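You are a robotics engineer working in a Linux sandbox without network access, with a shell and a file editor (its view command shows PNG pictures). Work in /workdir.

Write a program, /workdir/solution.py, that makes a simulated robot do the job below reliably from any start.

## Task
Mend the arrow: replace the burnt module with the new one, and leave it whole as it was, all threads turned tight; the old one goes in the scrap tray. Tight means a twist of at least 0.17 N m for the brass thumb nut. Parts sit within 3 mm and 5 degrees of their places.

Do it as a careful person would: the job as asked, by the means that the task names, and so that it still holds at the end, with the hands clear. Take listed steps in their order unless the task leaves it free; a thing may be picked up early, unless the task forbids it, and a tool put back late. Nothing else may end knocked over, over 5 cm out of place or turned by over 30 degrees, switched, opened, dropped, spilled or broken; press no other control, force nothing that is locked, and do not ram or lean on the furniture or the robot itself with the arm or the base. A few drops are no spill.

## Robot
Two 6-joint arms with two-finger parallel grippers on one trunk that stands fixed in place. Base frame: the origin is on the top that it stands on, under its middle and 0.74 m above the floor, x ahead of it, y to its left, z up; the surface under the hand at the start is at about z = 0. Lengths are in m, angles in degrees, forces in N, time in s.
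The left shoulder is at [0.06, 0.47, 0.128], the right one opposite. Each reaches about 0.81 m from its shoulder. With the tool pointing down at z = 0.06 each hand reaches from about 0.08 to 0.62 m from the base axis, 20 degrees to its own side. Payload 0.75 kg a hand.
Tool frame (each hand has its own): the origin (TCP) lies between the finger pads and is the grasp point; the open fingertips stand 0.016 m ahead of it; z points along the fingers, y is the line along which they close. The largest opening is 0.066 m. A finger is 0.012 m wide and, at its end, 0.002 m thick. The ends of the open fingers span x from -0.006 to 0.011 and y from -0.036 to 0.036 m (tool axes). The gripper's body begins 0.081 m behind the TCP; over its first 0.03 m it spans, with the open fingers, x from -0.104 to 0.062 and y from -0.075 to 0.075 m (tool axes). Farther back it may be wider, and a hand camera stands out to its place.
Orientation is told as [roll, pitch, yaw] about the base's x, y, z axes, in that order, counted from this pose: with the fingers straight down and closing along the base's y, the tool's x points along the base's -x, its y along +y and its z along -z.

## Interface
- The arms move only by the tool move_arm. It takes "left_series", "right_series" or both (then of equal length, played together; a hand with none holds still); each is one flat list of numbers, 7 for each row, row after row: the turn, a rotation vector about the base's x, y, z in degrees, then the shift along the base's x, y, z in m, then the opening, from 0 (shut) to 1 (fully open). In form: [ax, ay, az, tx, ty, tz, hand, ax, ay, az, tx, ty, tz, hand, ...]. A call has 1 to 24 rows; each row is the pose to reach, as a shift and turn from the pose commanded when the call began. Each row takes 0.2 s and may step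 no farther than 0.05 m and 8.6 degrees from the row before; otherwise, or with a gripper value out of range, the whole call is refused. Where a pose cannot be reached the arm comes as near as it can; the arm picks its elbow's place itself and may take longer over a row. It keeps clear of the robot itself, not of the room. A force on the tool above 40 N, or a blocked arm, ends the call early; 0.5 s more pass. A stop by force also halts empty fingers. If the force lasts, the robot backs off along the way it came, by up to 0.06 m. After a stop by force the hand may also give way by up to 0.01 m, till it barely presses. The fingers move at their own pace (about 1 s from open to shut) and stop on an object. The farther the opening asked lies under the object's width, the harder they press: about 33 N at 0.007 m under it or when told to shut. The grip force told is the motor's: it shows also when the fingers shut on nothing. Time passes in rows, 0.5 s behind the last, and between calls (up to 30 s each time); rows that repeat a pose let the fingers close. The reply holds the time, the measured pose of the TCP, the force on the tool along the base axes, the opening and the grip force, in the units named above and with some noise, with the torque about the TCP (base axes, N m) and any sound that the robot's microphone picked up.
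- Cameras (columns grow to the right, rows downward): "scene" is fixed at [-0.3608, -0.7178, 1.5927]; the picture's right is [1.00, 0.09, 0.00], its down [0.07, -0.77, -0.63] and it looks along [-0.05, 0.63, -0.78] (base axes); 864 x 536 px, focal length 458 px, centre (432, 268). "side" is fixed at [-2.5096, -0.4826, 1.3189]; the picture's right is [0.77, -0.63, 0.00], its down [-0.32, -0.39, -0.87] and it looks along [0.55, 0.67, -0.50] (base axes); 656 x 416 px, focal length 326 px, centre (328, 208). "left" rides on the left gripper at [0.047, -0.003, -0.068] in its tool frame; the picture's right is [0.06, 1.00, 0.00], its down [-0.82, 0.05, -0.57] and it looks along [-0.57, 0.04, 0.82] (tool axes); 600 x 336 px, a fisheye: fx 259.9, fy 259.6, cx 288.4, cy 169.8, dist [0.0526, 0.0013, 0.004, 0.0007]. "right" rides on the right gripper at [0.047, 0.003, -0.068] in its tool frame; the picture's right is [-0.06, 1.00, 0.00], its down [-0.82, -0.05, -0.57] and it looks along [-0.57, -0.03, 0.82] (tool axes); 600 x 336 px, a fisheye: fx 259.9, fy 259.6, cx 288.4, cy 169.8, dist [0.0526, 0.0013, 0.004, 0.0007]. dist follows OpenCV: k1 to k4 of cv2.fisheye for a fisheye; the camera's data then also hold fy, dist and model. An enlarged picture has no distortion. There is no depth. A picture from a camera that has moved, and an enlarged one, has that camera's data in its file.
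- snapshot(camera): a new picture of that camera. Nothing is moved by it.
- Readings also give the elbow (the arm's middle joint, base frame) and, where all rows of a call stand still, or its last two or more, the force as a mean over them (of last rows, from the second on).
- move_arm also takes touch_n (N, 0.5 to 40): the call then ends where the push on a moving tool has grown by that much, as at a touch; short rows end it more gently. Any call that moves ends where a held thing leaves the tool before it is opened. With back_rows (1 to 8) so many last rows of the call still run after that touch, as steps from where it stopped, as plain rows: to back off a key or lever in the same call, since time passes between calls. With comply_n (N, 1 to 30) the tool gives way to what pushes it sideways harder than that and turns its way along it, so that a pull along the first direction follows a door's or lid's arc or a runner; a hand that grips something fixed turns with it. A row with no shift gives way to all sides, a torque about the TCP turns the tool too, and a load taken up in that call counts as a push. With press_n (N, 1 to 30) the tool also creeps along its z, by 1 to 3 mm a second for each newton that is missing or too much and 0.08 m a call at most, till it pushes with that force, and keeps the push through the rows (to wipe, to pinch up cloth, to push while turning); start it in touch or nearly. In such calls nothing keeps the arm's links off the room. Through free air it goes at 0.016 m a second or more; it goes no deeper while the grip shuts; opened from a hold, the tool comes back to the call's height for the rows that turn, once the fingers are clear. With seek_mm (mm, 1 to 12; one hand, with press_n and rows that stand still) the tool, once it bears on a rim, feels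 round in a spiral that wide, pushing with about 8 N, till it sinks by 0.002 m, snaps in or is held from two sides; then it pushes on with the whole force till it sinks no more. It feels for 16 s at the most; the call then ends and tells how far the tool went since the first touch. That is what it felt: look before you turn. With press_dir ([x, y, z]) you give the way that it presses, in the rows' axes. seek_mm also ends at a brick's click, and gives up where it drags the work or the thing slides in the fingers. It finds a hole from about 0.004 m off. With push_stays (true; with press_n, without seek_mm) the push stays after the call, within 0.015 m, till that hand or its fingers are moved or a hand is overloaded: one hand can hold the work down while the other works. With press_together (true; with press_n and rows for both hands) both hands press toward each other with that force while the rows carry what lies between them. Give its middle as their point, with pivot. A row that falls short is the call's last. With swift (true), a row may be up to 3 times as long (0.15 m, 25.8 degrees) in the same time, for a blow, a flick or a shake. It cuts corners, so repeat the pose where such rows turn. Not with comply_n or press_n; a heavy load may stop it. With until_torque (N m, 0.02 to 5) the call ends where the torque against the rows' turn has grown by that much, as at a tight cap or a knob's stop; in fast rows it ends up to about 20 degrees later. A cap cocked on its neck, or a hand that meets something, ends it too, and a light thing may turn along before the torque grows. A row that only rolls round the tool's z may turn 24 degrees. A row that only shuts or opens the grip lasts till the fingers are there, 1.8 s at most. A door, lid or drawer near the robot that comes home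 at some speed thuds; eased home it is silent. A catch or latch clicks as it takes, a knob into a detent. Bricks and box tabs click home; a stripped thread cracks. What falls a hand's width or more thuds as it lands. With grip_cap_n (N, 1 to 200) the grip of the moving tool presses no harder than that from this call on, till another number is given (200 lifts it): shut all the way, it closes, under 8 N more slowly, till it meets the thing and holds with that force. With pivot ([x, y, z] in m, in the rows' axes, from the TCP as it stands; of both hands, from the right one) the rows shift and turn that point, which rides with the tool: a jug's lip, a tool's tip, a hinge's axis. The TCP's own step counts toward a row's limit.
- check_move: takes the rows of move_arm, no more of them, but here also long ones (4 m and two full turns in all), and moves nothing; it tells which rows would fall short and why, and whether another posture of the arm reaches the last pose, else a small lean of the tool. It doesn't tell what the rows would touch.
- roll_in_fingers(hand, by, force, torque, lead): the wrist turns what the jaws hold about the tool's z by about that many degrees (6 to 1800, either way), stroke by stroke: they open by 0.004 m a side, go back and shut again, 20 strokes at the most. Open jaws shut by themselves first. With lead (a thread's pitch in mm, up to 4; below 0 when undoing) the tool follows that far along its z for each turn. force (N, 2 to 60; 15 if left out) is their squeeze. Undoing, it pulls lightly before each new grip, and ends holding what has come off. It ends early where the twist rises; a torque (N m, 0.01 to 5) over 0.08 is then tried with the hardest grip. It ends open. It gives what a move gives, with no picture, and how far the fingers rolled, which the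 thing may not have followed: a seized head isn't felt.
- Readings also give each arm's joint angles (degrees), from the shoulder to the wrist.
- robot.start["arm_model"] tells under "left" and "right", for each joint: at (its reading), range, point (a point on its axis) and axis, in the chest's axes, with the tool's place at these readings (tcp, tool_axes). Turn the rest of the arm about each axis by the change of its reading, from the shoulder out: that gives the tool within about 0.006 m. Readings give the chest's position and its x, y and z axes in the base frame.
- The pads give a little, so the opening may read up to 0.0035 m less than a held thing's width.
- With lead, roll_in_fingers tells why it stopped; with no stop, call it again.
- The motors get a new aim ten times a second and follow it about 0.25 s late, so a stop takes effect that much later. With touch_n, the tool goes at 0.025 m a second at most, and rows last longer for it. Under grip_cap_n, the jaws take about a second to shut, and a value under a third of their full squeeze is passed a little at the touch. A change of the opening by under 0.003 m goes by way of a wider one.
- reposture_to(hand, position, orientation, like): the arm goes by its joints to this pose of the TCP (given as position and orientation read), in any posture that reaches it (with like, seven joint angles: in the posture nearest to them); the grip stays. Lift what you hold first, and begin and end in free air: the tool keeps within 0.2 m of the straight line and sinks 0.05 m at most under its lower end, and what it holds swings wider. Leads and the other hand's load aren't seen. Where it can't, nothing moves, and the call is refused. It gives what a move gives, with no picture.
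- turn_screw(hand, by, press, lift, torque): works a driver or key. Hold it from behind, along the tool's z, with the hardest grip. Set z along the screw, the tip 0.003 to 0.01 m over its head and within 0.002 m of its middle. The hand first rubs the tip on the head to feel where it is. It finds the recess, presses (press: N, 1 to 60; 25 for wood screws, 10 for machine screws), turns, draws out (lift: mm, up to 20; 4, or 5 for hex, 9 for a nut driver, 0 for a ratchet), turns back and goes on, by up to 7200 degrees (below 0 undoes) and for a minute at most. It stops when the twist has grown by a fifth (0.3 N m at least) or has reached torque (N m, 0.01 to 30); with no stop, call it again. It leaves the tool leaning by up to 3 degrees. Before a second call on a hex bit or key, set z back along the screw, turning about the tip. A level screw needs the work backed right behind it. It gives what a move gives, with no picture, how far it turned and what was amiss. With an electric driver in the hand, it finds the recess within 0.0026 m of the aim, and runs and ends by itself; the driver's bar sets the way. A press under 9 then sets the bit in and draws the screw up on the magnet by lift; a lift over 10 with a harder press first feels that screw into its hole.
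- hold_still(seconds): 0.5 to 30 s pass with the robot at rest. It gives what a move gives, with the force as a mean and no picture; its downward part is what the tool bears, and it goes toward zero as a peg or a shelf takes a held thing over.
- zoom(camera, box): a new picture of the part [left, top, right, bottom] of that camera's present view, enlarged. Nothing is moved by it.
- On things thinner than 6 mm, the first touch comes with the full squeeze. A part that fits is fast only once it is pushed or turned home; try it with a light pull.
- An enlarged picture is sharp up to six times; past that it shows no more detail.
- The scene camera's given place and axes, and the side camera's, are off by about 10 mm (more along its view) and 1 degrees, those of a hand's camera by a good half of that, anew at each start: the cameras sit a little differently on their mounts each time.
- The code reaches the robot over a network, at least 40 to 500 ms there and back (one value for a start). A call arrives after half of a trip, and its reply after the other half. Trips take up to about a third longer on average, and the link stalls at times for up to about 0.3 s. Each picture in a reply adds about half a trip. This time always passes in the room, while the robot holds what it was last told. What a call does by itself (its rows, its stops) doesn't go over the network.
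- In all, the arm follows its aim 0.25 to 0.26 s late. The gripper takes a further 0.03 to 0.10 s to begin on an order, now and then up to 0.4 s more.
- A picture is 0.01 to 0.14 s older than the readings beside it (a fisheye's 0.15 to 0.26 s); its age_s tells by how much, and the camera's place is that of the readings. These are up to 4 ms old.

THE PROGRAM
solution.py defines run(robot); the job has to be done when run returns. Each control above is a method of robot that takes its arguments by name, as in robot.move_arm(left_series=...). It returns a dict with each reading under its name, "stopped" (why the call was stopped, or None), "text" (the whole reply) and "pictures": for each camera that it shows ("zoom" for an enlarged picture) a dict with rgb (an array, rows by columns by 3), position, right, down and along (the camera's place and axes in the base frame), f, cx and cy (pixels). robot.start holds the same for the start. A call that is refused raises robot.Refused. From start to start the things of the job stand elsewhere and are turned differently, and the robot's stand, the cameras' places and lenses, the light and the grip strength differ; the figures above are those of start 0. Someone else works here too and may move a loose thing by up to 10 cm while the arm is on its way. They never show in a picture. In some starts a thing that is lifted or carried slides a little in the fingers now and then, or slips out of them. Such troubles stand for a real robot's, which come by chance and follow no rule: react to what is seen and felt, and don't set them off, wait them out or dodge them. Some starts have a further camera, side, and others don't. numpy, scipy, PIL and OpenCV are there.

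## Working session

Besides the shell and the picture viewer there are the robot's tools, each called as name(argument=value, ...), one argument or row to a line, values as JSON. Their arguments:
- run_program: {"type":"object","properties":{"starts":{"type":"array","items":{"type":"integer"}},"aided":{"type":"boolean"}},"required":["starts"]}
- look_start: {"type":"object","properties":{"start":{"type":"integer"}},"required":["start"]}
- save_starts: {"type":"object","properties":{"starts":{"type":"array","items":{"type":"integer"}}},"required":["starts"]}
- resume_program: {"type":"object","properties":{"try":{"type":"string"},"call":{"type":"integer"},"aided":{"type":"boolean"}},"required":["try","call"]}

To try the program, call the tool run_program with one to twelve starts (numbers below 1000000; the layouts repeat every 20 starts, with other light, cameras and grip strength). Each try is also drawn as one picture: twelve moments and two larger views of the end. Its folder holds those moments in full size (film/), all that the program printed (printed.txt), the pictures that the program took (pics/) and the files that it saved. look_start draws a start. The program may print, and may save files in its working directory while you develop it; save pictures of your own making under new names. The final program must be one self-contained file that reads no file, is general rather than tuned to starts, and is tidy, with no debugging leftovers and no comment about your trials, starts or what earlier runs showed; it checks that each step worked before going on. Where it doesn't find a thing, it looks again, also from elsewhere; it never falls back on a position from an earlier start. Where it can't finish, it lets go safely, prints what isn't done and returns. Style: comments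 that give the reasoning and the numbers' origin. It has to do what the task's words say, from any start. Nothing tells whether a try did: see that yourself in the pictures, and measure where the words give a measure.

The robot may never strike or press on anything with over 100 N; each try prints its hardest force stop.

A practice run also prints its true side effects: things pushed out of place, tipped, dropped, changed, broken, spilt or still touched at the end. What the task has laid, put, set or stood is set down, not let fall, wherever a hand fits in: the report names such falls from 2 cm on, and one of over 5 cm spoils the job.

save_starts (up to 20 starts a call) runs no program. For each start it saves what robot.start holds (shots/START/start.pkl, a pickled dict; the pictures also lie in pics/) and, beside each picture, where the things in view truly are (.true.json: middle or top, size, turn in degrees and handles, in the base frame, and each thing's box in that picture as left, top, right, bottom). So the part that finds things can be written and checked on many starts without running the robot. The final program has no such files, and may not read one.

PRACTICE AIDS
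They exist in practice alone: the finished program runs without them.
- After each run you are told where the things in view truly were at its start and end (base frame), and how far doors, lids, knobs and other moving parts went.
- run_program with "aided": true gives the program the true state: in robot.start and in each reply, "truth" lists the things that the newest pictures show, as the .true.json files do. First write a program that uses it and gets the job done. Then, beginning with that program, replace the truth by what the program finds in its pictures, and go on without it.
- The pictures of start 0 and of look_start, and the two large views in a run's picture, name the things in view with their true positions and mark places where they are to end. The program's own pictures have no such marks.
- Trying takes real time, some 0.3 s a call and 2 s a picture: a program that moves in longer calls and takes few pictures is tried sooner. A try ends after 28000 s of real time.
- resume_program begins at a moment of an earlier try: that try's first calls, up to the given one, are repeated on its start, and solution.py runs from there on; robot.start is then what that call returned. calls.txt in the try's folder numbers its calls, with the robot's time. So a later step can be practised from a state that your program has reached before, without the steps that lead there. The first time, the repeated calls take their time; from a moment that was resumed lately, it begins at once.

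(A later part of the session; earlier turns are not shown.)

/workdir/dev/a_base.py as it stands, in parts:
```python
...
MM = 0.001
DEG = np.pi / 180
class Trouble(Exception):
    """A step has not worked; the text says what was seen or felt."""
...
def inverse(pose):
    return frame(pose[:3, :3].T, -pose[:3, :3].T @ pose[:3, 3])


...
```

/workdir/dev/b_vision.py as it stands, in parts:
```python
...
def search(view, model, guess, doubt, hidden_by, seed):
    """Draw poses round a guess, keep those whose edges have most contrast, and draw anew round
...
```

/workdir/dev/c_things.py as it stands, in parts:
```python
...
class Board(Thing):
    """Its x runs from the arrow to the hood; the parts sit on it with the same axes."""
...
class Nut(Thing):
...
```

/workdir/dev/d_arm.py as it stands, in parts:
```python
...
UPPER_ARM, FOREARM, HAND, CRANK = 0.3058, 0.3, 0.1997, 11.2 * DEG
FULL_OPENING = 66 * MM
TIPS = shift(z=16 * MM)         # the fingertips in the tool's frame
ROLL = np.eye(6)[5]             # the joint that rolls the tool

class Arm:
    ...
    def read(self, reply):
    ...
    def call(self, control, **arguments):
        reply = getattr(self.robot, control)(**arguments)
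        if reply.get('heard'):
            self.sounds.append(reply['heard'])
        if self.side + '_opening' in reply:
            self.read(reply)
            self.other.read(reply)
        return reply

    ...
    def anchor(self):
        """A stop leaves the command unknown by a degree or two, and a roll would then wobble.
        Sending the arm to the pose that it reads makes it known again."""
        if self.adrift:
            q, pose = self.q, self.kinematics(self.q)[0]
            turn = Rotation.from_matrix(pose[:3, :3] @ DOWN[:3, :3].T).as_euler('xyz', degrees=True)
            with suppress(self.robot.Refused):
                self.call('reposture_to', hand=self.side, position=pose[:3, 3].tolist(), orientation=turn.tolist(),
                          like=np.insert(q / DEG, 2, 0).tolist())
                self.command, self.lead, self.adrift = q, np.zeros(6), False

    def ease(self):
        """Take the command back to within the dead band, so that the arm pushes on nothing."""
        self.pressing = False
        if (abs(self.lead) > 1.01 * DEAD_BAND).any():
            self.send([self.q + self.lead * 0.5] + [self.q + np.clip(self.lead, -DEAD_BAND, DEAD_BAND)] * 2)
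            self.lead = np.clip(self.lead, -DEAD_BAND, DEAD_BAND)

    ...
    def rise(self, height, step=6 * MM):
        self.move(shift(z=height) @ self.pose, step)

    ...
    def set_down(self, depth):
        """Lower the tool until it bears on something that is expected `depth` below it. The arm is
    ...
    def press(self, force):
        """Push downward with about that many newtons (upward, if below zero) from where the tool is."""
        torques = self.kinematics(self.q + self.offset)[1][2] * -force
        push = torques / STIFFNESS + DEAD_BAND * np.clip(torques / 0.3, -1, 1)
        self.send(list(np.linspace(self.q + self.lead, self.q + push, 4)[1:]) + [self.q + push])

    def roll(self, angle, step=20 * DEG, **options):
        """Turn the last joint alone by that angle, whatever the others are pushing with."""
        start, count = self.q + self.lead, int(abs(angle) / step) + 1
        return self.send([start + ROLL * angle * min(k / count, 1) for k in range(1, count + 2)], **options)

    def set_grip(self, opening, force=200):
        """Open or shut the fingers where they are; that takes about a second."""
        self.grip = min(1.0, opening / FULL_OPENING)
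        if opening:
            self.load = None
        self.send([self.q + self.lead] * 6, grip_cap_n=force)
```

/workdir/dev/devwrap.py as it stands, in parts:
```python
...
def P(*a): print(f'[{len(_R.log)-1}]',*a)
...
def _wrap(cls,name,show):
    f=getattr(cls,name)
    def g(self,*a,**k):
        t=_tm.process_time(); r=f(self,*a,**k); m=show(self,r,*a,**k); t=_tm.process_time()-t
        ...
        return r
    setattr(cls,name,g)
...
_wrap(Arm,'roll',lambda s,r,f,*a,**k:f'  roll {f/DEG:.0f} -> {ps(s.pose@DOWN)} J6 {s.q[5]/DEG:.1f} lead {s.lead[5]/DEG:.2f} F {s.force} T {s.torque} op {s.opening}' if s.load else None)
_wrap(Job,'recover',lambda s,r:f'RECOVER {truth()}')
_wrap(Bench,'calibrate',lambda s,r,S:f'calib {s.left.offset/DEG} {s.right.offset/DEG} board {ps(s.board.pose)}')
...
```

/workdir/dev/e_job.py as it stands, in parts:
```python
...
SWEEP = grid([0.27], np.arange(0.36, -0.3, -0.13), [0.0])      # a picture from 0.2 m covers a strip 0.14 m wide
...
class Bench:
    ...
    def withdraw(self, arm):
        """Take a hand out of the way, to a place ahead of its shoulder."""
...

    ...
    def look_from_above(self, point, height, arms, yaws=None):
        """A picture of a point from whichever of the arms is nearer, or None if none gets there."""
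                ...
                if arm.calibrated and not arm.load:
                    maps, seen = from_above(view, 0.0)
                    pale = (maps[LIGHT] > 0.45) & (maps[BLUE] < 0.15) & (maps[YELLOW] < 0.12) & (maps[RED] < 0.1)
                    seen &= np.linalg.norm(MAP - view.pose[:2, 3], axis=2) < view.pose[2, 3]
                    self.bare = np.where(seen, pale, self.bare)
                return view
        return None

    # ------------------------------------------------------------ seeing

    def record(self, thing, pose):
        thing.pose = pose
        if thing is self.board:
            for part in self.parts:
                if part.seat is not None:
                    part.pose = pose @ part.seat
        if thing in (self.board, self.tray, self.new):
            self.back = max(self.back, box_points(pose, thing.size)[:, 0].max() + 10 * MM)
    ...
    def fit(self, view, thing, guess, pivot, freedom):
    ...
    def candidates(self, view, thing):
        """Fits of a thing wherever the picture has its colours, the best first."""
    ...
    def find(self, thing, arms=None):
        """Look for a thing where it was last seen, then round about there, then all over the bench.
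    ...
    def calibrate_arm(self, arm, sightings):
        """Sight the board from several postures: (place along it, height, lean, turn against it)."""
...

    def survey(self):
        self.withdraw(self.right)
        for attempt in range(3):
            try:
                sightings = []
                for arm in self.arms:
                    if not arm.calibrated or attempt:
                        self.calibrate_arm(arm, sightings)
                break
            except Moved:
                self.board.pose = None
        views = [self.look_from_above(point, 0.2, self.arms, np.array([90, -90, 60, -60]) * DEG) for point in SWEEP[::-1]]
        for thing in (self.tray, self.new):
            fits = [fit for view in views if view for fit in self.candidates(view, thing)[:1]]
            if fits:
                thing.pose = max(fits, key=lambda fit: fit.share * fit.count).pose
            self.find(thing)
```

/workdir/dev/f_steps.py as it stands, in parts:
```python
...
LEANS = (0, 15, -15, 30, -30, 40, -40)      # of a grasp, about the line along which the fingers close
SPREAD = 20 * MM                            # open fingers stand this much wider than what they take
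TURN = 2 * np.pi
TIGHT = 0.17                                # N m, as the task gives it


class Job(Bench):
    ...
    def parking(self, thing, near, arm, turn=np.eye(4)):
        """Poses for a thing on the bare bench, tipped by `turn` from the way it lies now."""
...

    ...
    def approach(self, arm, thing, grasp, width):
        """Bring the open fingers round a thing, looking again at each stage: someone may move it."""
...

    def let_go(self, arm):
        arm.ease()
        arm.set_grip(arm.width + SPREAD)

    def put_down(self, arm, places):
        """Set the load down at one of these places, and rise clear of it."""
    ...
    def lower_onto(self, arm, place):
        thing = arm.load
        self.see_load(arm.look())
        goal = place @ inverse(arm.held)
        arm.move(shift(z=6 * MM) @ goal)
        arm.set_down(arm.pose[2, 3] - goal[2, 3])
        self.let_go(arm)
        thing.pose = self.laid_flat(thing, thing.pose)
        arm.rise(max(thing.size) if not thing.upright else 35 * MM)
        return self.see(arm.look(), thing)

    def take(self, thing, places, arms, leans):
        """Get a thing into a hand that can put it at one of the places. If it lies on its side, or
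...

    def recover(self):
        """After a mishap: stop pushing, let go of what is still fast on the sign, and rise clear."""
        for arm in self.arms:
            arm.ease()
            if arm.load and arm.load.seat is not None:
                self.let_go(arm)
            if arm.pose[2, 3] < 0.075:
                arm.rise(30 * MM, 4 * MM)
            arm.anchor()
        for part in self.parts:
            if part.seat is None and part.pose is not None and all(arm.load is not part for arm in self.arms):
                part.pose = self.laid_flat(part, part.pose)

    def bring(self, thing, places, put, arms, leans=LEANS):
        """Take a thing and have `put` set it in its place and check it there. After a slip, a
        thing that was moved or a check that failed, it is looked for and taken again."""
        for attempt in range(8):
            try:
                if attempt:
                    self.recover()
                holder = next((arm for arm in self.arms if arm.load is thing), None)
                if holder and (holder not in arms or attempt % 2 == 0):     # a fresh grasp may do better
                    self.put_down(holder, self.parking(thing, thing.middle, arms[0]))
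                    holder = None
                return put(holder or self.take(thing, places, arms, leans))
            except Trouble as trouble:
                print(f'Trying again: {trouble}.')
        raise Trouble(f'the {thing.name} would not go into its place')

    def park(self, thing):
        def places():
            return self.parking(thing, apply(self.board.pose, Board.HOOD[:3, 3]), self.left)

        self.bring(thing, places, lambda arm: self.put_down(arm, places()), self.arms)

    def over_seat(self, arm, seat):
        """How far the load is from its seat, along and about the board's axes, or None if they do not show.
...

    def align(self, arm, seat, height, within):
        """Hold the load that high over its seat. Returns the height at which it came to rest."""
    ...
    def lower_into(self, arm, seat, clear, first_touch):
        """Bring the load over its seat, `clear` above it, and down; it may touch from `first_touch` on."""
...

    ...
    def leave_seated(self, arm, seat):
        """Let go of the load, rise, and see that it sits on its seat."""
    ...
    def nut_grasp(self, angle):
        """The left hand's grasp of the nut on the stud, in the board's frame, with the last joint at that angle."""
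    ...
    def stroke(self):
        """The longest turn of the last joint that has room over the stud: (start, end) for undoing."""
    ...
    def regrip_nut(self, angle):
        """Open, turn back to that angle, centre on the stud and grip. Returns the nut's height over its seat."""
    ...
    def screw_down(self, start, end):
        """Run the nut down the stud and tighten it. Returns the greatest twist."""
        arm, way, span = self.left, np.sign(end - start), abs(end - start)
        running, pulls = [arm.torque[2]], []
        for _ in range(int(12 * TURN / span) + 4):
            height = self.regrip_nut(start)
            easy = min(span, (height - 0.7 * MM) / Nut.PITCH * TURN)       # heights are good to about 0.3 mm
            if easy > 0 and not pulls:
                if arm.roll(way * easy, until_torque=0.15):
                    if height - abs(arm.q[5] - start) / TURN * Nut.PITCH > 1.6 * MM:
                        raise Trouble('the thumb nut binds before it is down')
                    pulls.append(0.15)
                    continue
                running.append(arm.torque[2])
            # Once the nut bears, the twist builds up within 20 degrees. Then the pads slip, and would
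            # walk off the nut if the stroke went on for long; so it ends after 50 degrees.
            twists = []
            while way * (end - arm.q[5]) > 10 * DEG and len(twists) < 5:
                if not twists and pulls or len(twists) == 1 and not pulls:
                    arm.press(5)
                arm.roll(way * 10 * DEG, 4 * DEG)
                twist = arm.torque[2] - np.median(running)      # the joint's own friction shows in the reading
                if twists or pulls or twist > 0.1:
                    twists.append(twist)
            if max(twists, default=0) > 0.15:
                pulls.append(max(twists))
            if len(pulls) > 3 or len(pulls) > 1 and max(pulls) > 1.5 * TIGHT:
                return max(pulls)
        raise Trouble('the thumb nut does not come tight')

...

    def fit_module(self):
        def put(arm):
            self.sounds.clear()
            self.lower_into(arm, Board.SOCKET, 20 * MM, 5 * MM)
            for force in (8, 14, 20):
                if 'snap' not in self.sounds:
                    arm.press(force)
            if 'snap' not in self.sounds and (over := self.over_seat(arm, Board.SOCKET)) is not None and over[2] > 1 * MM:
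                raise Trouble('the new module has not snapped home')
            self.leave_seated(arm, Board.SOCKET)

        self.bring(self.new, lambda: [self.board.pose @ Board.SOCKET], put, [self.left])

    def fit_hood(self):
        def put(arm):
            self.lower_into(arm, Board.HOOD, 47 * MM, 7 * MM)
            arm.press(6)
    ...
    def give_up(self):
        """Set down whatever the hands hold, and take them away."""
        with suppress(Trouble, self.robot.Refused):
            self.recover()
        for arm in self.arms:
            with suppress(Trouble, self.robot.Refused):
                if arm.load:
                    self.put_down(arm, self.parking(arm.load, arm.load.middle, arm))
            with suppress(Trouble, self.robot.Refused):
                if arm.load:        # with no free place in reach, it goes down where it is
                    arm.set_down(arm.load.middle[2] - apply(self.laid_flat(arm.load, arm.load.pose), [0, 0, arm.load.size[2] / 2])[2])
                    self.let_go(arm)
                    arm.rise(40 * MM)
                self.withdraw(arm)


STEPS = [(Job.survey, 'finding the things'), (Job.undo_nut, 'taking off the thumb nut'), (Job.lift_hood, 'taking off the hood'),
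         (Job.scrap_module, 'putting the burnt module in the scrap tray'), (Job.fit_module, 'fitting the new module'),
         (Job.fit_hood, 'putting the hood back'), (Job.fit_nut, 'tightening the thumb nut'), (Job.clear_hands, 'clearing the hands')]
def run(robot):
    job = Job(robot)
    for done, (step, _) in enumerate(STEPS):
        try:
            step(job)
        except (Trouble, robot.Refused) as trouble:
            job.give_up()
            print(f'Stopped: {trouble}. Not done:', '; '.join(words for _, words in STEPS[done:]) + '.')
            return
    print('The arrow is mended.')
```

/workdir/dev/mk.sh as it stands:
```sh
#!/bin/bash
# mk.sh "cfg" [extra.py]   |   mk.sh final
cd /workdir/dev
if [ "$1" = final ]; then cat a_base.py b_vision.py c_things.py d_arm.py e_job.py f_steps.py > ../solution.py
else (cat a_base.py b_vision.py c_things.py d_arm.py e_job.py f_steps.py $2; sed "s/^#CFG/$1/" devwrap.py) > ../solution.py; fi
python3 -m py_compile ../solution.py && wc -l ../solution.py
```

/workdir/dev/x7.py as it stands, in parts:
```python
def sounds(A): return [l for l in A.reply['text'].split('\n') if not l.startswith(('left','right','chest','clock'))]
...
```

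```bash
cd /workdir/runs; grep -av "fit#\|settle\|held" 037_start100/printed.txt | awk '/\[29[89]\]/{f=1} f' | cut -c1-150 | head -30; echo; grep -a -B3 -A1 "HEARD snap" 0[12]*/printed.txt 03[0-5]*/printed.txt | grep -a "over_seat\|set_down\|press\|HEARD" | cut -c1-170 | tail -50
```

```text
[298]   over_seat [-0.74 -0.24  8.37  0.34  0.44 -0.03] 
[299]   set_down 8.4 -> (133.1,127.1,33.9,y-43.8,t0.4) F [ 1.9  0.7 12.6] load (133.2,127.1,13.2,y-133.4,t0.7) 
[300]   press left 8 -> (133.1,127.1,33.9,y-43.7,t0.2) F [ 0.7  0.3 10.8] other [-1.4  1.   0.3] 
[301]   press left 14 -> (133.1,127.1,33.9,y-43.7,t0.2) F [-0.9  0.6 19.8] other [ 0.   0.1 -0.6] 
[302]   press left 20 -> (133.0,127.1,33.8,y-43.7,t0.2) F [-0.1  0.2 26.6] other [-0.3  0.3 -0.7] 
[303]   over_seat [-0.04  0.88  0.08  0.45  0.27  0.03] 
[304] push [  0   0 -10] [74.68 15.46 33.08] [ 0.6  1.8 16.6]
[305] push [ 0  0 -5] [74.67 15.46 33.08] [ 0.3  0.2 10.1]
[306] push [ 0  0 -2] [74.67 15.46 33.08] [-0.4 -0.1  7.5]
[307] push [ 0  0 -8] [74.67 15.45 33.07] [ 0.2 -0.6 14. ]
[307] (3, 0)
[308] push [-2.02 -2.19 -8.01] [74.74 15.52 33.07] [ 2.6 -1.  14. ]
[309]   over_seat [ 0.13  1.   -0.19  0.4   0.23  0.08] 
[309] (-3, 0)
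[310] push [ 2.1   2.18 -7.99] [74.67 15.44 33.07] [-1.7  0.2 11.6]
[311]   over_seat [ 0.22  1.   -0.27  0.37  0.24  0.08] 
[311] (0, 3)
[312] push [ 2.22 -2.07 -7.99] [74.6  15.52 33.07] [-1.5  1.3 12.2]
[313]   over_seat [ 0.26  1.01 -0.31  0.29  0.25  0.07] 
[313] (0, -3)
[314] push [-2.14  2.05 -8.01] [74.74 15.51 33.07] [ 3.3 -1.6 13.7]
[315]   over_seat [ 0.26  1.02 -0.34  0.31  0.25  0.06] 
[315] (0, 0)
[316] push [ 0.04 -0.01 -8.  ] [74.67 15.44 33.07] [-0.3  0.1 14.4]
[317]   over_seat [ 0.28  1.04 -0.39  0.39  0.25  0.1 ] 
[321]   off_seat new module [ 0.14  1.23 -1.16  0.72  0.22  0.19] 
[321] CHECKPOINT 4 _exp [('arrow sig', [0.178, 0.192, 0.024], -133.0, 0), ('grey hood', [0.245, 0.039, 0.014], -134.0, 0), ('new modul', [0.137, 0.127
The arrow is mended.

024_start16/printed.txt:[83]   HEARD snap
024_start16/printed.txt-[83]   set_down 5.9 -> (277.5,96.3,42.9,y-153.6,t16.0) F [ 2.   0.1 11.1] load (275.7,95.2,13.4,y-63.2,t0.6) 
024_start16/printed.txt:[137]   HEARD snap
024_start16/printed.txt-[137]   set_down 8.8 -> (274.9,94.7,38.9,y25.5,t1.8) F [-1.1 -0.5 12.3] load (274.8,94.2,12.9,y-64.1,t0.6) 
024_start16/printed.txt:[181]   HEARD snap
024_start16/printed.txt-[181]   set_down 6.5 -> (276.1,105.3,37.8,y26.7,t1.9) F [-1.8  2.   9.4] load (276.0,104.9,13.1,y-62.9,t0.7) 
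024_start16/printed.txt:[221]   HEARD snap
024_start16/printed.txt-[221]   set_down 10.0 -> (275.8,105.5,37.0,y26.8,t1.9) F [-1.1  0.3  7.9] load (276.0,105.2,13.2,y-63.3,t0.4) 
024_start16/printed.txt:[261]   HEARD snap
024_start16/printed.txt-[261]   set_down 6.8 -> (276.0,105.5,39.0,y26.5,t1.6) F [ 0.  -0.1 13.5] load (275.8,105.2,13.0,y-63.0,t0.1) 
025_start16/printed.txt:[52]   HEARD snap
025_start16/printed.txt-[52]   set_down 9.0 -> (274.9,95.0,37.4,y26.6,t2.5) F [-0.6  0.7 12. ] load (275.2,95.0,13.0,y-63.4,t0.7) 
033_start2/printed.txt-[292]   over_seat [-0.1  -0.22  8.3   0.08 -0.01 -0.21] 
033_start2/printed.txt:[293]   HEARD snap
033_start2/printed.txt-[293]   set_down 8.3 -> (270.7,68.0,36.1,y-13.8,t1.2) F [ 2.1 -0.7  8.9] load (270.2,68.0,14.0,y-103.7,t0.4) 
035_start103/printed.txt-[269]   over_seat [-0.05  0.25  8.47  0.35 -0.12 -0.13] 
035_start103/printed.txt:[270]   HEARD snap
035_start103/printed.txt-[270]   set_down 8.5 -> (275.0,69.7,42.7,y-43.7,t42.2) F [-5.   6.  11.9] load (278.7,65.9,13.4,y-133.8,t0.8) 
035_start106/printed.txt-[297]   over_seat [-0.15  0.01  7.02 -0.9   0.53 -0.05] 
035_start106/printed.txt:[298]   HEARD snap
035_start106/printed.txt-[298]   set_down 7.0 -> (382.0,49.6,36.0,y-170.7,t14.8) F [ 4.  -2.9  8.1] load (379.4,49.4,12.9,y-80.6,t0.9) 
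035_start109/printed.txt-[311]   over_seat [ 0.25  0.63 10.4   0.89  0.11  0.45] 
035_start109/printed.txt:[312]   HEARD snap
035_start109/printed.txt-[312]   set_down 10.4 -> (211.0,13.3,34.6,y7.6,t1.1) F [-0.2 -1.  10.3] load (211.2,13.3,12.9,y-82.3,t0.9) 
035_start115/printed.txt-[307]   over_seat [0.29 0.06 9.09 0.54 0.08 0.4 ] 
035_start115/printed.txt:[308]   HEARD snap
035_start115/printed.txt-[308]   set_down 9.1 -> (165.6,-59.2,34.5,y-3.0,t0.5) F [0.8 0.5 7.2] load (164.3,-59.2,13.0,y-93.1,t0.5) 
035_start119/printed.txt-[300]   over_seat [ 0.28 -0.57  9.78  0.17 -0.08 -0.09] 
035_start119/printed.txt:[301]   HEARD snap
035_start119/printed.txt-[301]   set_down 9.8 -> (177.3,-8.4,39.0,y162.6,t3.5) F [-0.5 -0.4 11.3] load (176.2,-8.0,13.6,y-107.1,t0.2) 
```

```bash
cd /workdir/runs; for d in 035_start1{00,03,06,09,15,19}; do echo == $d; awk '/===== fit_nut/{f=1} f' $d/printed.txt | grep -a "roll \|press\|nut height" | tail -32 | python3 -c "
import sys,re
o=[]
for l in sys.stdin:
    m=re.search(r'roll (\S+) .*J6 (\S+) lead (\S+) F .* T \[(.*)\] op (\S+)',l)
    if m: o.append(f'{m[1]}:{-float(m[3]):.2f}/{float(m[4].split()[2]):.2f}')
    elif 'press' in l: o.append('P')
    else: o.append('\n  H'+l.split()[3])
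print(' '.join(o))"; done
```

```text
== 035_start100
-10:0.62/0.12 -10:0.55/0.11 -10:0.57/0.13 -10:0.56/0.12 -10:0.72/0.13 
  H0.69 -10:0.59/0.13 -10:0.12/0.10 -10:0.40/0.13 -10:0.51/0.15 -10:0.63/0.08 -10:0.39/0.09 -10:0.57/0.12 -10:0.67/0.14 -10:0.39/0.09 -10:0.53/0.11 -10:0.63/0.11 -10:0.39/0.14 -10:1.02/0.20 -10:1.15/0.29 P -10:0.68/0.30 -10:0.70/0.26 -10:0.82/0.39 -10:1.35/0.49 
  H0.09 P -10:0.91/0.28 -10:0.87/0.16 -10:2.00/0.61 -10:1.46/0.25 -10:1.46/0.37
== 035_start103
-10:0.40/0.14 -10:0.24/0.13 -10:-0.01/0.16 -10:0.36/0.18 
  H0.38 -10:0.41/0.08 -10:0.10/0.11 -10:0.38/0.10 -10:0.50/0.10 -10:0.17/0.10 -10:0.35/0.09 -10:0.30/0.09 -10:0.32/0.13 -10:0.30/0.15 -10:0.01/0.05 -10:0.33/0.19 -10:0.05/0.14 -10:0.14/0.15 -10:0.28/0.20 -10:0.35/0.22 P -10:0.61/0.39 -10:0.84/0.50 -10:0.59/0.41 -10:0.51/0.21 
  H-0.49 P -10:0.55/0.19 -10:1.30/0.61 -10:1.16/0.51 -10:0.75/0.39 -10:1.26/0.42
== 035_start106
-10:0.33/0.09 -10:0.29/0.12 -10:0.35/0.14 -10:0.15/0.10 
  H0.33 -10:0.13/0.17 -10:0.29/0.12 -10:-0.01/0.11 -10:0.05/0.12 -10:0.08/0.13 -10:0.54/0.10 -10:0.09/0.12 -10:0.34/0.10 -10:0.32/0.09 -10:0.10/0.09 -10:0.17/0.12 -10:0.21/0.10 -10:0.56/0.15 -10:0.21/0.21 -10:0.74/0.32 P -10:0.79/0.43 -10:0.67/0.27 -10:0.59/0.19 -10:1.19/0.54 
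  H-0.13 P -10:0.90/0.46 -10:0.87/0.41 -10:0.55/0.31 -10:0.80/0.46 -10:0.40/0.19
== 035_start109
-10:0.17/0.12 -10:0.32/0.17 -10:-0.12/0.14 -10:0.40/0.09 
  H0.37 -10:0.59/0.14 -10:0.38/0.09 -10:0.08/0.15 -10:0.30/0.15 -10:0.13/0.15 -10:0.62/0.12 -10:0.53/0.13 -10:0.04/0.09 -10:0.19/0.12 -10:0.20/0.11 -10:0.35/0.16 -10:0.11/0.14 -10:0.32/0.13 -10:0.31/0.19 -10:0.44/0.30 P -10:0.97/0.42 -10:0.65/0.41 -10:0.37/0.21 -10:0.87/0.37 
  H0.18 P -10:0.59/0.34 -10:0.96/0.49 -10:0.68/0.22 -10:1.19/0.38 -10:0.56/0.23
== 035_start115

  H4.25 -240:0.44/0.13 
  H3.31 -240:0.13/0.14 
  H2.61 -240:0.03/0.12 
  H1.95 -240:0.13/0.11 
  H1.14 -158:0.42/0.14 -10:0.09/0.10 -10:0.38/0.12 -10:0.24/0.09 -10:0.22/0.14 -10:0.13/0.14 -10:0.17/0.14 -10:0.21/0.13 -10:0.20/0.26 
  H0.45 -10:0.78/0.30 P -10:1.05/0.46 -10:0.52/0.28 -10:0.51/0.29 -10:1.23/0.60 
  H0.31 P -10:0.72/0.15 -10:0.92/0.40 -10:0.74/0.29 -10:0.81/0.32 -10:1.49/0.70
== 035_start119
-10:0.28/0.10 -10:0.62/0.18 -10:0.02/0.15 -10:0.59/0.13 -10:0.60/0.11 -10:0.26/0.07 -10:0.42/0.13 -10:0.69/0.10 -10:0.32/0.12 -10:0.63/0.14 -10:0.35/0.13 
  H-0.20 -10:0.16/0.08 -10:0.16/0.07 -10:0.16/0.10 -10:0.30/0.13 -10:0.36/0.08 -10:0.37/0.13 -10:0.29/0.19 -10:0.34/0.39 P -10:0.49/0.35 -10:0.44/0.25 -10:0.62/0.44 -10:1.00/0.49 
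  H-0.46 P -10:0.31/0.24 -10:0.45/0.30 -10:0.81/0.35 -10:0.76/0.29 -10:0.51/0.25
```

```bash
cd /workdir/dev; mkdir -p bak; cp [a-f]_*.py bak/; python3 - <<'E'
import re
def sub(f,a,b,n=1):
    s=open(f).read(); assert s.count(a)>=1,(f,a); 
    if n==1: assert s.count(a)==1,(f,a,s.count(a))
    open(f,'w').write(s.replace(a,b))
# arm
sub('d_arm.py',"""        reply = getattr(self.robot, control)(**arguments)
        if reply.get('heard'):
            self.sounds.append(reply['heard'])""","""        try:
            reply = getattr(self.robot, control)(**arguments)
        except self.robot.Refused as refusal:
            raise Trouble(f'{control} was refused: {refusal}') from refusal
        if reply.get('heard'):
            self.sounds.append(str(reply['heard']))""")
sub('d_arm.py',"with suppress(self.robot.Refused):","with suppress(Trouble):")
sub('d_arm.py',"FULL_OPENING = 66 * MM\n","FULL_OPENING = 66 * MM\nSPREAD = 20 * MM                # open fingers stand this much wider than what they take\n")
s=open('d_arm.py').read().rstrip('\n')+"""

    def let_go(self):
        self.ease()
        self.set_grip(self.width + SPREAD)
"""
open('d_arm.py','w').write(s)
f='f_steps.py'
sub(f,"SPREAD = 20 * MM                            # open fingers stand this much wider than what they take\n","")
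sub(f,"""    def let_go(self, arm):
        arm.ease()
        arm.set_grip(arm.width + SPREAD)

""","")
s=open(f).read()
rec=s[s.index("    def recover(self):"):s.index("    def bring(self")]
s=s.replace(rec,'').replace('self.let_go(arm)','arm.let_go()').replace('suppress(Trouble, self.robot.Refused)','suppress(Trouble)').replace('except (Trouble, robot.Refused) as trouble','except Trouble as trouble')
open(f,'w').write(s)
rec=rec.replace('self.let_go(arm)','arm.let_go()')
sub('e_job.py',"    # ------------------------------------------------------------ seeing\n",rec+'''    def persist(self, action, tries):
        """Call an action, with the number of the attempt, until it gets through without trouble."""
        for attempt in range(tries):
            try:
                if attempt:
                    self.recover()
                return action(attempt)
            except Trouble as trouble:
                if attempt == tries - 1:
                    raise
                print(f'Trying again: {trouble}.')

    # ------------------------------------------------------------ seeing
''')
s=open('e_job.py').read()
s=s[:s.index("    def survey(self):")]+'''    def survey(self):
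        def measure_arms(_):
            sightings, self.board.pose = [], None
            self.withdraw(self.right)
            for arm in self.arms:
                self.calibrate_arm(arm, sightings)

        def find_things(_):
            views = [self.look_from_above(point, 0.2, self.arms, np.array([90, -90, 60, -60]) * DEG) for point in SWEEP[::-1]]
            for thing in (self.tray, self.new):
                fits = [fit for view in views if view for fit in self.candidates(view, thing)[:1]]
                if fits:
                    thing.pose = max(fits, key=lambda fit: fit.share * fit.count).pose
                self.find(thing)

        self.persist(measure_arms, 4)
        self.persist(find_things, 3)
'''
open('e_job.py','w').write(s)
s=open(f).read()
a=s.index("        for attempt in range(8):\n            try:"); b=s.index("    def park(self")
s=s[:a]+'''        def action(attempt):
            holder = next((arm for arm in self.arms if arm.load is thing), None)
            if holder and (holder not in arms or attempt % 2 == 0):     # a fresh grasp may do better
                self.put_down(holder, self.parking(thing, thing.middle, arms[0]))
                holder = None
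            return put(holder or self.take(thing, places, arms, leans))

        return self.persist(action, 10)

'''+s[b:]
open(f,'w').write(s)
sub(f,"""            self.sounds.clear()
            self.lower_into(arm, Board.SOCKET, 20 * MM, 5 * MM)
            for force in (8, 14, 20):
                if 'snap' not in self.sounds:
                    arm.press(force)
            if 'snap' not in self.sounds and (over := self.over_seat(arm, Board.SOCKET)) is not None and over[2] > 1 * MM:
                raise Trouble('the new module has not snapped home')
            self.leave_seated(arm, Board.SOCKET)
""","""            self.sounds.clear()
            self.lower_into(arm, Board.SOCKET, 20 * MM, 5 * MM)
            for _ in range(3):
                if not self.latched():
                    arm.press(12)
                if not self.latched():      # the socket has more play than its catch allows, so centre it anew
                    arm.ease()
                    arm.rise(4 * MM, 2 * MM)
                    arm.set_down(self.align(arm, Board.SOCKET, 4 * MM, 0.4 * MM))
            if self.latched():
                self.leave_seated(arm, Board.SOCKET)
            if not self.latched():
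                raise Trouble('the new module has not snapped home')
""")
sub(f,"    def fit_module(self):\n",'''    def latched(self):
        """The socket's catch snaps as it takes a module, and pops as it lets go."""
        heard = ' '.join(self.sounds)
        return heard.rfind('snap') > heard.rfind('pop')

    def fit_module(self):
''')
sub(f,"""            # Once the nut bears, the twist builds up within 20 degrees. Then the pads slip, and would
            # walk off the nut if the stroke went on for long; so it ends after 50 degrees.
            twists = []
            while way * (end - arm.q[5]) > 10 * DEG and len(twists) < 5:""","""            # Once the nut bears, the twist builds up within 20 degrees. Then the pads slip, and would
            # walk off the nut if the stroke went on for long; so it ends after 50 degrees at the latest.
            twists = []
            while way * (end - arm.q[5]) > 10 * DEG and len(twists) < 5 and max(twists, default=0) < SURELY_TIGHT:""")
sub(f,"max(pulls) > 1.5 * TIGHT:","max(pulls) > SURELY_TIGHT:")
sub(f,"TIGHT = 0.17                                # N m, as the task gives it\n","TIGHT = 0.17                                # N m, as the task gives it\nSURELY_TIGHT = TIGHT + 0.1                  # a torque reading scatters by about 0.035 N m\n")
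sub(f,"""        for arm in self.arms:
            self.withdraw(arm)

    def give_up""","""        self.persist(lambda _: [self.withdraw(arm) for arm in self.arms], 3)

    def give_up""")
sub('devwrap.py',"_wrap(Job,'recover'","_wrap(Bench,'recover'")
E
cat > x12.py <<'E'
def _exp(self):
    def put(arm):
        self.sounds.clear()
        self.lower_into(arm, Board.SOCKET, 20 * MM, 5 * MM)
        for force in (8, 14, 20):
            arm.press(force)
        self.over_seat(arm, Board.SOCKET)
        for _ in range(4):
            arm.ease()
            arm.rise(4 * MM, 2 * MM)
            arm.set_down(self.align(arm, Board.SOCKET, 4 * MM, 0.4 * MM))
            if not self.latched(): arm.press(12)
            self.over_seat(arm, Board.SOCKET)
            P('LATCHED',self.latched())
            if self.latched(): break
        self.leave_seated(arm, Board.SOCKET)
    self.bring(self.new, lambda: [self.board.pose @ Board.SOCKET], put, [self.left])
STEPS[4]=(_exp,'exp')
def _undo(self):
    arm=self.left; nut=self.nut
    start,end=self.stroke()
    self.approach(arm, nut, inverse(Board.NUT) @ self.nut_grasp(start), Nut.size[0])
    self.regrip_nut(start); arm.press(5)
    for k in range(20): arm.roll(np.sign(end-start)*2*DEG,1*DEG)
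    arm.let_go(); arm.rise(30*MM)
STEPS[7]=(_undo,'undo')
E
./mk.sh "RESUME=('035_start100',3);REPLAY=303" x12.py
```

```text
1937 ../solution.py
```

resume_program(
  try="035_start100",
  call=303,
  aided=true,
)

```text
start 100: the program ran to its end; ended at 1377 s after 330 calls; force stops 0; side effects: none; picture: runs/038_start100/film.png
truly, at the start (base frame, m): arrow sign board middle [0.179, 0.191, 0.024], turned -132.0 degrees; grey hood middle [0.129, 0.135, 0.026], turned -132.0 degrees; new module middle [0.17, -0.061, 0.01], turned 155.0 degrees; brass thumb nut middle [0.11, 0.152, 0.047], turned -132.0 degrees; scrap tray top [0.339, -0.049, 0.004], turned 135.0 degrees; cocktail sign leaflet middle [0.569, -0.53, 0.133], turned -90.0 degrees; orange neon curl middle [0.391, -0.34, 0.008], turned -98.0 degrees; marked clear plate middle [0.27, -0.53, 0.005], turned -90.0 degrees; blue neon vee middle [0.294, -0.315, 0.008], turned -86.0 degrees; gel glue bottle middle [0.385, -0.725, 0.061], turned -90.0 degrees; long blue neon stroke middle [0.195, -0.315, 0.008], turned -93.0 degrees; yellow neon reel middle [0.545, 0.405, 0.018], turned -138.0 degrees; orange neon arc middle [0.225, 0.714, 0.008], turned 180.0 degrees; orange neon reel middle [0.575, 0.69, 0.018], turned -138.0 degrees
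truly, at the end (base frame, m): arrow sign board middle [0.176, 0.191, 0.024], turned -135.0 degrees; grey hood middle [0.124, 0.137, 0.026], turned -135.0 degrees; brass thumb nut middle [0.105, 0.155, 0.047], turned -113.0 degrees; burnt module middle [0.338, -0.051, 0.014], turned -93.0 degrees; scrap tray top [0.339, -0.049, 0.004], turned 135.0 degrees; marked clear plate middle [0.27, -0.53, 0.005], turned -90.0 degrees; blue neon vee middle [0.294, -0.315, 0.008], turned -86.0 degrees; long blue neon stroke middle [0.195, -0.315, 0.008], turned -93.0 degrees; orange neon curl middle [0.391, -0.34, 0.008], turned -98.0 degrees; scrap tray middle [0.339, -0.049, 0.012], turned 135.0 degrees; cocktail sign leaflet middle [0.569, -0.53, 0.133], turned -90.0 degrees; gel glue bottle middle [0.385, -0.725, 0.061], turned -90.0 degrees
40.7 lead 1.31 F [1.1 1.9 7.6] T [ 0.04 -0.27 -0.44] op 0.0234 
[614]   roll 2 -> (101.2,155.7,59.3,y139.3,t0.8) J6 -139.0 lead 1.59 F [ 1.3 -1.8 13.7] T [ 0.31 -0.15 -0.46] op 0.0234 
[615]   roll 2 -> (101.2,155.7,59.3,y141.4,t0.8) J6 -136.9 lead 1.55 F [ 0.7 -0.2  9.5] T [ 0.03 -0.19 -0.41] op 0.0234 
[616]   roll 2 -> (101.2,155.7,59.3,y143.7,t0.9) J6 -134.7 lead 1.32 F [1.  2.2 8.1] T [-0.18 -0.2  -0.35] op 0.0234 
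[617]   roll 2 -> (101.2,155.6,59.3,y146.2,t0.8) J6 -132.2 lead 0.79 F [0.9 1.5 7.6] T [-0.24 -0.02 -0.23] op 0.0234 
[618]   roll 2 -> (101.2,155.6,59.2,y148.1,t0.8) J6 -130.3 lead 0.87 F [ 2.7 -1.8 11.3] T [ 0.26 -0.2  -0.28] op 0.0235 
[619]   roll 2 -> (101.2,155.6,59.3,y150.6,t0.7) J6 -127.6 lead 0.26 F [ 2.  -1.1  8. ] T [-0.07  0.03 -0.2 ] op 0.0234 
[620]   roll 2 -> (101.2,155.6,59.2,y152.5,t0.8) J6 -125.8 lead 0.44 F [ 0.7  2.5 10.3] T [-0.17 -0.01 -0.17] op 0.0234 
[621]   roll 2 -> (101.2,155.6,59.2,y154.5,t0.8) J6 -123.8 lead 0.41 F [0.9 1.9 6.9] T [-0.24  0.   -0.18] op 0.0234 
[622]   roll 2 -> (101.2,155.6,59.2,y156.6,t0.8) J6 -121.7 lead 0.32 F [ 0.8  3.  10.2] T [-0.19 -0.06 -0.19] op 0.0234 
[623]   roll 2 -> (101.4,155.4,59.2,y158.5,t0.9) J6 -119.9 lead 0.54 F [ 1.3  2.4 10.5] T [-0.19  0.01 -0.12] op 0.0234 
[624]   roll 2 -> (101.4,155.4,59.2,y160.6,t0.8) J6 -117.7 lead 0.35 F [ 1.   2.3 10.6] T [-0.17 -0.02 -0.18] op 0.0234 
[625]   roll 2 -> (101.3,155.4,59.2,y162.4,t0.8) J6 -115.9 lead 0.51 F [ 0.6  2.7 10.1] T [-0.17 -0.03 -0.17] op 0.0234 
[626]   roll 2 -> (101.4,155.4,59.2,y164.7,t0.8) J6 -113.7 lead 0.27 F [ 1.   2.3 10.2] T [-0.2  -0.06 -0.17] op 0.0234 
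[627]   roll 2 -> (101.4,155.4,59.2,y166.4,t0.9) J6 -112.1 lead 0.67 F [ 0.5  2.  10.8] T [-0.13 -0.02 -0.15] op 0.0234 
[628]   roll 2 -> (101.4,155.3,59.2,y168.5,t0.8) J6 -109.9 lead 0.49 F [ 0.9  2.8 10.4] T [-0.16 -0.04 -0.12] op 0.0234 
[629]   roll 2 -> (101.3,155.4,59.2,y170.4,t0.8) J6 -107.9 lead 0.56 F [ 0.1  2.4 10.3] T [ 0.04  0.01 -0.12] op 0.0234 
[630]   roll 2 -> (101.3,155.3,59.2,y172.8,t0.8) J6 -105.5 lead 0.09 F [ 1.2 -0.4 10.1] T [ 0.01  0.01 -0.12] op 0.0234 
[633] CHECKPOINT 7 _undo [('arrow sig', [0.176, 0.191, 0.024], -135.0, 0), ('grey hood', [0.124, 0.137, 0.026], -135.0, 0), ('brass thu', [0.105, 0.155, 0.047], -113.0, 0), ('burnt mod', [0.338, -0.051, 0.014], -93.0, 0), ('marked cl', [0.27, -0.53, 0.005], -90.0, 0), ('scrap tra', [0.339, -0.049, 0.012], 135.0, 0), ('gel glue ', [0.385, -0.725, 0.061], -90.0, 0)]
The arrow is mended.
```

```bash
cd /workdir/runs; grep -av "fit#\|settle\|held\|roll " 038_start100/printed.txt | awk '/\[303\]/{f=1} f' | cut -c1-170 | head -90; grep -a "roll \|press\|nut height\|=====" 038_start100/printed.txt | tail -60 | python3 -c "
import sys,re
o=[]
for l in sys.stdin:
    m=re.search(r'roll (\S+) .*J6 (\S+) lead (\S+) F .* T \[(.*)\] op (\S+)',l)
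    if m: o.append(f'{m[1]}:{-float(m[3]):.2f}/{float(m[4].split()[2]):.2f}')
    elif 'press' in l: o.append('P')
    else: o.append('\n  H'+l.split()[-1][:8])
print(' '.join(o))"
```

```text
[303]   over_seat [-0.04  0.88  0.08  0.45  0.27  0.03] 
[306]   over_seat [-0.13 -0.91  4.48 -0.12  0.27  0.14] 
[309]   over_seat [-0.2   0.09  6.04  0.13  0.35  0.09] 
[310]   set_down 6.0 -> (132.9,127.2,33.9,y-43.9,t0.3) F [-1.4  2.9 17.8] load (132.8,127.3,13.5,y-133.6,t0.3) 
[311]   press left 12 -> (132.9,127.2,33.9,y-43.9,t0.4) F [ 0.   1.3 19.5] other [-0.2  1.   0.4] 
[312]   over_seat [ 0.44  0.98 -0.06  0.32  0.11 -0.03] 
[312] LATCHED False
[314]   HEARD snap
[315]   over_seat [ 0.07  0.92  0.85  0.32  0.12 -0.14] 
[326]   over_seat [-2.37 -0.46  5.68  0.27  0.37 -0.14] 
[329]   HEARD pop
[335]   over_seat [-2.18 -0.39  6.13  0.87 -0.47  0.38] 
[338]   over_seat [ 0.49  0.23  2.14 -0.54 -0.21 -0.01] 
[342]   over_seat [ 0.06  0.17  2.34 -0.66  0.25  0.24] 
[343]   set_down 2.3 -> (130.8,122.7,33.8,y-44.1,t0.6) F [ 0.6 -0.9 12.1] load (130.5,123.0,13.4,y-133.7,t0.6) 
[344]   press left 12 -> (130.7,122.7,33.8,y-44.3,t0.6) F [ 0.5  0.6 15.8] other [0.1 0.7 0.1] 
[345]   over_seat [ 0.09  0.78  0.32 -0.42  0.08 -0.03] 
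[345] LATCHED False
[348]   over_seat [ 0.08 -1.08  5.06 -0.69  0.43 -0.13] 
[358]   over_seat [-0.13 -0.01  3.1  -0.7   0.47  0.12] 
[359]   set_down 3.1 -> (130.5,122.6,33.7,y-44.0,t0.4) F [-0.9  0.4 12.2] load (130.2,122.8,13.3,y-133.7,t0.4) 
[360]   press left 12 -> (130.5,122.6,33.7,y-44.0,t0.4) F [ 0.  3. 16.] other [-0.7  0.7  0.3] 
[361]   over_seat [ 0.46  1.02 -0.29  0.04  0.3   0.22] 
[361] LATCHED False
[363]   HEARD snap
[364]   over_seat [ 0.32  0.68  0.38 -0.19  0.16  0.18] 
[371]   over_seat [-2.66 -0.69  6.22  0.24  0.4   0.18] 
[379]   over_seat [-1.4   0.18  3.07  0.63 -0.19  0.06] 
[380]   HEARD pop
[390]   over_seat [ 1.22  0.86  3.24  0.34 -1.32  0.48] 
[394]   over_seat [ 0.53  0.04  3.48  0.04  0.12 -0.01] 
[404]   over_seat [-0.01  0.29  3.13 -0.48  0.15 -0.16] 
[405]   set_down 3.1 -> (128.5,121.0,34.0,y-44.5,t1.3) F [0.1 0.  9.6] load (128.0,121.3,13.5,y-134.3,t0.6) 
[406]   press left 12 -> (128.5,120.9,33.9,y-44.5,t1.3) F [ 1.   0.4 17.1] other [-0.3  0.5 -0.4] 
[407]   over_seat [ 0.44  0.69  0.33 -0.56 -0.31  0.08] 
[407] LATCHED False
[410]   HEARD pop
[411]   off_seat new module [ 0.38  0.69 -0.42  0.28  0.01 -0.02] 
[411] CHECKPOINT 4 _exp [('arrow sig', [0.176, 0.191, 0.024], -134.0, 0), ('grey hood', [0.245, 0.039, 0.014], -134.0, 0), ('new modul', [0.135, 0.126, 0.022], -134.0, 0)
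[411] ===== fit_hood
[412] travel left (241.1,39.0,110.0,y-44.5,t0.0) miss [ 0.9  -1.59 -3.54  0.26  0.05  0.23] q [66. 24. 79.  1. 76. 23.] sag [-0.1  -1.08  0.    0.07 -0.75 -0.43] 
[413] FOUND hood (241.3,39.3,-0.3,y-133.5,t0.2) back 0.414 
[413] plan hood 1 places -> left (-0.0,0.0,28.0,y90.0,t0.2) 
[414] travel left (241.3,39.4,63.8,y-43.5,t0.0) miss [ 0.48 -0.04  0.53 -0.19 -0.06 -0.3 ] q [66. 26. 84.  1. 69. 23.] sag [-0.1  -0.96 -0.09  0.07 -0.59 -0.06] 
[421] GRIP hood left 0.047 (240.0,40.0,25.4,y-43.7,t0.3) 
[424] travel left (118.7,138.9,84.9,y-44.2,t0.5) miss [-1.54 -0.69  4.3  -0.59 -0.05  0.28] q [ 79.   2. 115.   1.  62.  36.] sag [-0.35 -0.23 -0.4   0.13 -0.61  0.14] 
[425]   over_seat [ 1.39 -0.79 51.84  0.23 -0.42  0.44] 
[427]   over_seat [-0.74 -0.18 45.72 -0.51  0.08  0.43] 
[428]   over_seat [-0.79 -0.2  45.49 -0.52  0.11  0.41] 
[431]   over_seat [-0.37 -0.07 10.88 -0.15  0.55  0.02] 
[432]   set_down 10.9 -> (118.8,137.8,37.0,y-44.4,t0.7) F [0.4 1.3 8.8] load (120.1,136.9,12.1,y-134.3,t0.7) 
[433]   press left 6 -> (118.8,137.9,37.0,y-44.4,t0.6) F [0.3 2.1 6.8] other [0.3 0.7 0.6] 
[434]   over_seat [ 0.31  0.77 -0.12  0.29  0.5   0.1 ] 
[438]   off_seat hood [ 0.37  0.17 -0.28  0.12  0.19 -0.1 ] 
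[438] CHECKPOINT 5 fit_hood [('arrow sig', [0.176, 0.191, 0.024], -134.0, 0), ('grey hood', [0.124, 0.137, 0.026], -134.0, 0), ('brass thu', [0.043, 0.219, 0.007], -48.0,
[438] ===== fit_nut
[439] travel left (39.6,220.6,110.0,y-44.4,t0.0) miss [-0.76 -2.38  3.67 -0.56  0.2  -0.08] q [ 94. -16. 129.   1.  65.  50.] sag [-0.17 -0.2   0.49  0.03 -1.18 -0.04] 
[440] FOUND thumb nut (39.8,220.2,0.5,y153.0,t0.1) back 0.414 
[440] plan thumb nut 8 places -> left (-0.0,0.0,20.0,y0.0,t0.1) 
[442] travel left (39.8,220.2,50.5,y153.0,t0.0) miss [ 1.18  2.15 -1.98  0.11  0.04  0.07] q [  94.   -9.  137.    1.   51. -112.] sag [ 0.1  -0.15 -0.05 -0.02 -0.81 -0.0
[452] GRIP thumb nut left 0.0235 (38.9,219.8,19.3,y148.0,t0.2) 
[454] stroke [-145.  145.] 
[456] travel left (102.1,154.9,82.2,y62.1,t0.1) miss [-0.58  0.38 -3.4   0.62  0.35 -0.23] q [ 82.  -0. 120.   2.  60. 144.] sag [ 0.01 -0.57 -0.11 -0.01 -0.88  0.46] 
[457]   over_seat [ 0.21 -0.96 13.11 -0.67  0.77 -0.12] 
[459]   over_seat [-0.23  0.4  16.42 -0.16  0.72  0.57] 
[460]   over_seat [-0.11  0.58 16.68 -0.11  0.7   0.57] 
[463]   over_seat [-0.34 -0.59  4.05 -0.7   0.63 -0.01] 
[464]   set_down 4.0 -> (102.0,155.9,65.3,y62.0,t0.5) F [-1.4  2.1 10.6] load (101.9,156.0,45.9,y62.1,t0.8) 
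[466]   over_seat [ -0.28  -0.57  -1.41  -0.36  -0.89 -92.24] 
[471]   off_seat thumb nut [ 0.09  0.04  0.27 -0.01  0.08  0.  ] 
[474] GRIP thumb nut left 0.024 (101.6,155.9,68.3,y61.4,t0.9) 
[474]   nut height 5.67 board (172.0,191.7,0.1,y-134.4,t0.3) 
[480]   off_seat thumb nut [ 0.28  0.13 -0.95 -0.07  0.08  0.  ] 
[485] GRIP thumb nut left 0.0239 (102.5,154.8,63.7,y62.8,t0.2) 
[485]   nut height 4.72 board (172.1,191.2,0.1,y-133.9,t0.2) 
[491]   off_seat thumb nut [ 0.25  0.05 -0.87 -0.05  0.15  0.  ] 
[494] GRIP thumb nut left 0.0235 (101.8,155.9,66.3,y62.2,t0.6) 
[494]   nut height 3.85 board (171.6,192.3,0.1,y-134.7,t0.3) 
[500]   off_seat thumb nut [ 0.32 -0.3  -1.11  0.05  0.11 -0.  ] 
[508] GRIP thumb nut left 0.0239 (102.6,153.4,63.2,y63.3,t0.2) 
[508]   nut height 2.74 board (172.3,190.4,0.6,y-133.8,t0.4) 
[514]   off_seat thumb nut [ 0.25 -0.32 -0.88  0.08  0.15  0.  ] 
[518] GRIP thumb nut left 0.0239 (102.4,153.3,65.3,y62.5,t0.2) 
[518]   nut height 1.86 board (172.2,190.6,0.3,y-133.9,t0.5) 
[524]   off_seat thumb nut [ 0.29 -0.32 -0.72  0.08  0.09  0.  ] 
[530] GRIP thumb nut left 0.0235 (101.9,154.7,61.7,y62.8,t0.7) 
[530]   nut height 1.15 board (171.7,191.0,0.1,y-134.1,t0.5) 
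[549]   off_seat thumb nut [ 0.26 -0.3  -0.86  0.08  0.08  0.  ] 
[555] GRIP thumb nut left 0.024 (101.7,155.8,61.8,y62.7,t0.9) 
[555]   nut height 0.29 board (171.8,191.3,0.2,y-134.5,t0.5) 
-161:0.44/0.13 -10:0.30/0.16 -10:0.38/0.11 -10:0.27/0.12 -10:0.02/0.12 -10:0.39/0.12 -10:0.10/0.11 -10:0.17/0.13 -10:0.23/0.11 -10:0.16/0.09 -10:0.20/0.07 -10:-0.03/0.13 -10:0.08/0.12 -10:0.23/0.11 
  H(171.8,1 -10:0.24/0.13 -10:0.57/0.10 -10:0.07/0.12 -10:0.48/0.11 -10:0.55/0.13 -10:0.29/0.17 -10:0.36/0.14 -10:0.64/0.14 -10:0.47/0.18 -10:0.16/0.11 -10:0.54/0.16 -10:0.17/0.17 -10:0.29/0.20 -10:0.55/0.26 P -10:1.15/0.37 -10:0.57/0.23 -10:0.99/0.42 
  H(171.6,1 P -10:0.82/0.27 -10:1.39/0.46 
  H_undo 
  H(171.7,1 P 2:-0.74/-0.30 2:-1.46/-0.42 2:-1.31/-0.44 2:-1.59/-0.46 2:-1.55/-0.41 2:-1.32/-0.35 2:-0.79/-0.23 2:-0.87/-0.28 2:-0.26/-0.20 2:-0.44/-0.17 2:-0.41/-0.18 2:-0.32/-0.19 2:-0.54/-0.12 2:-0.35/-0.18 2:-0.51/-0.17 2:-0.27/-0.17 2:-0.67/-0.15 2:-0.49/-0.12 2:-0.56/-0.12 2:-0.09/-0.12
```

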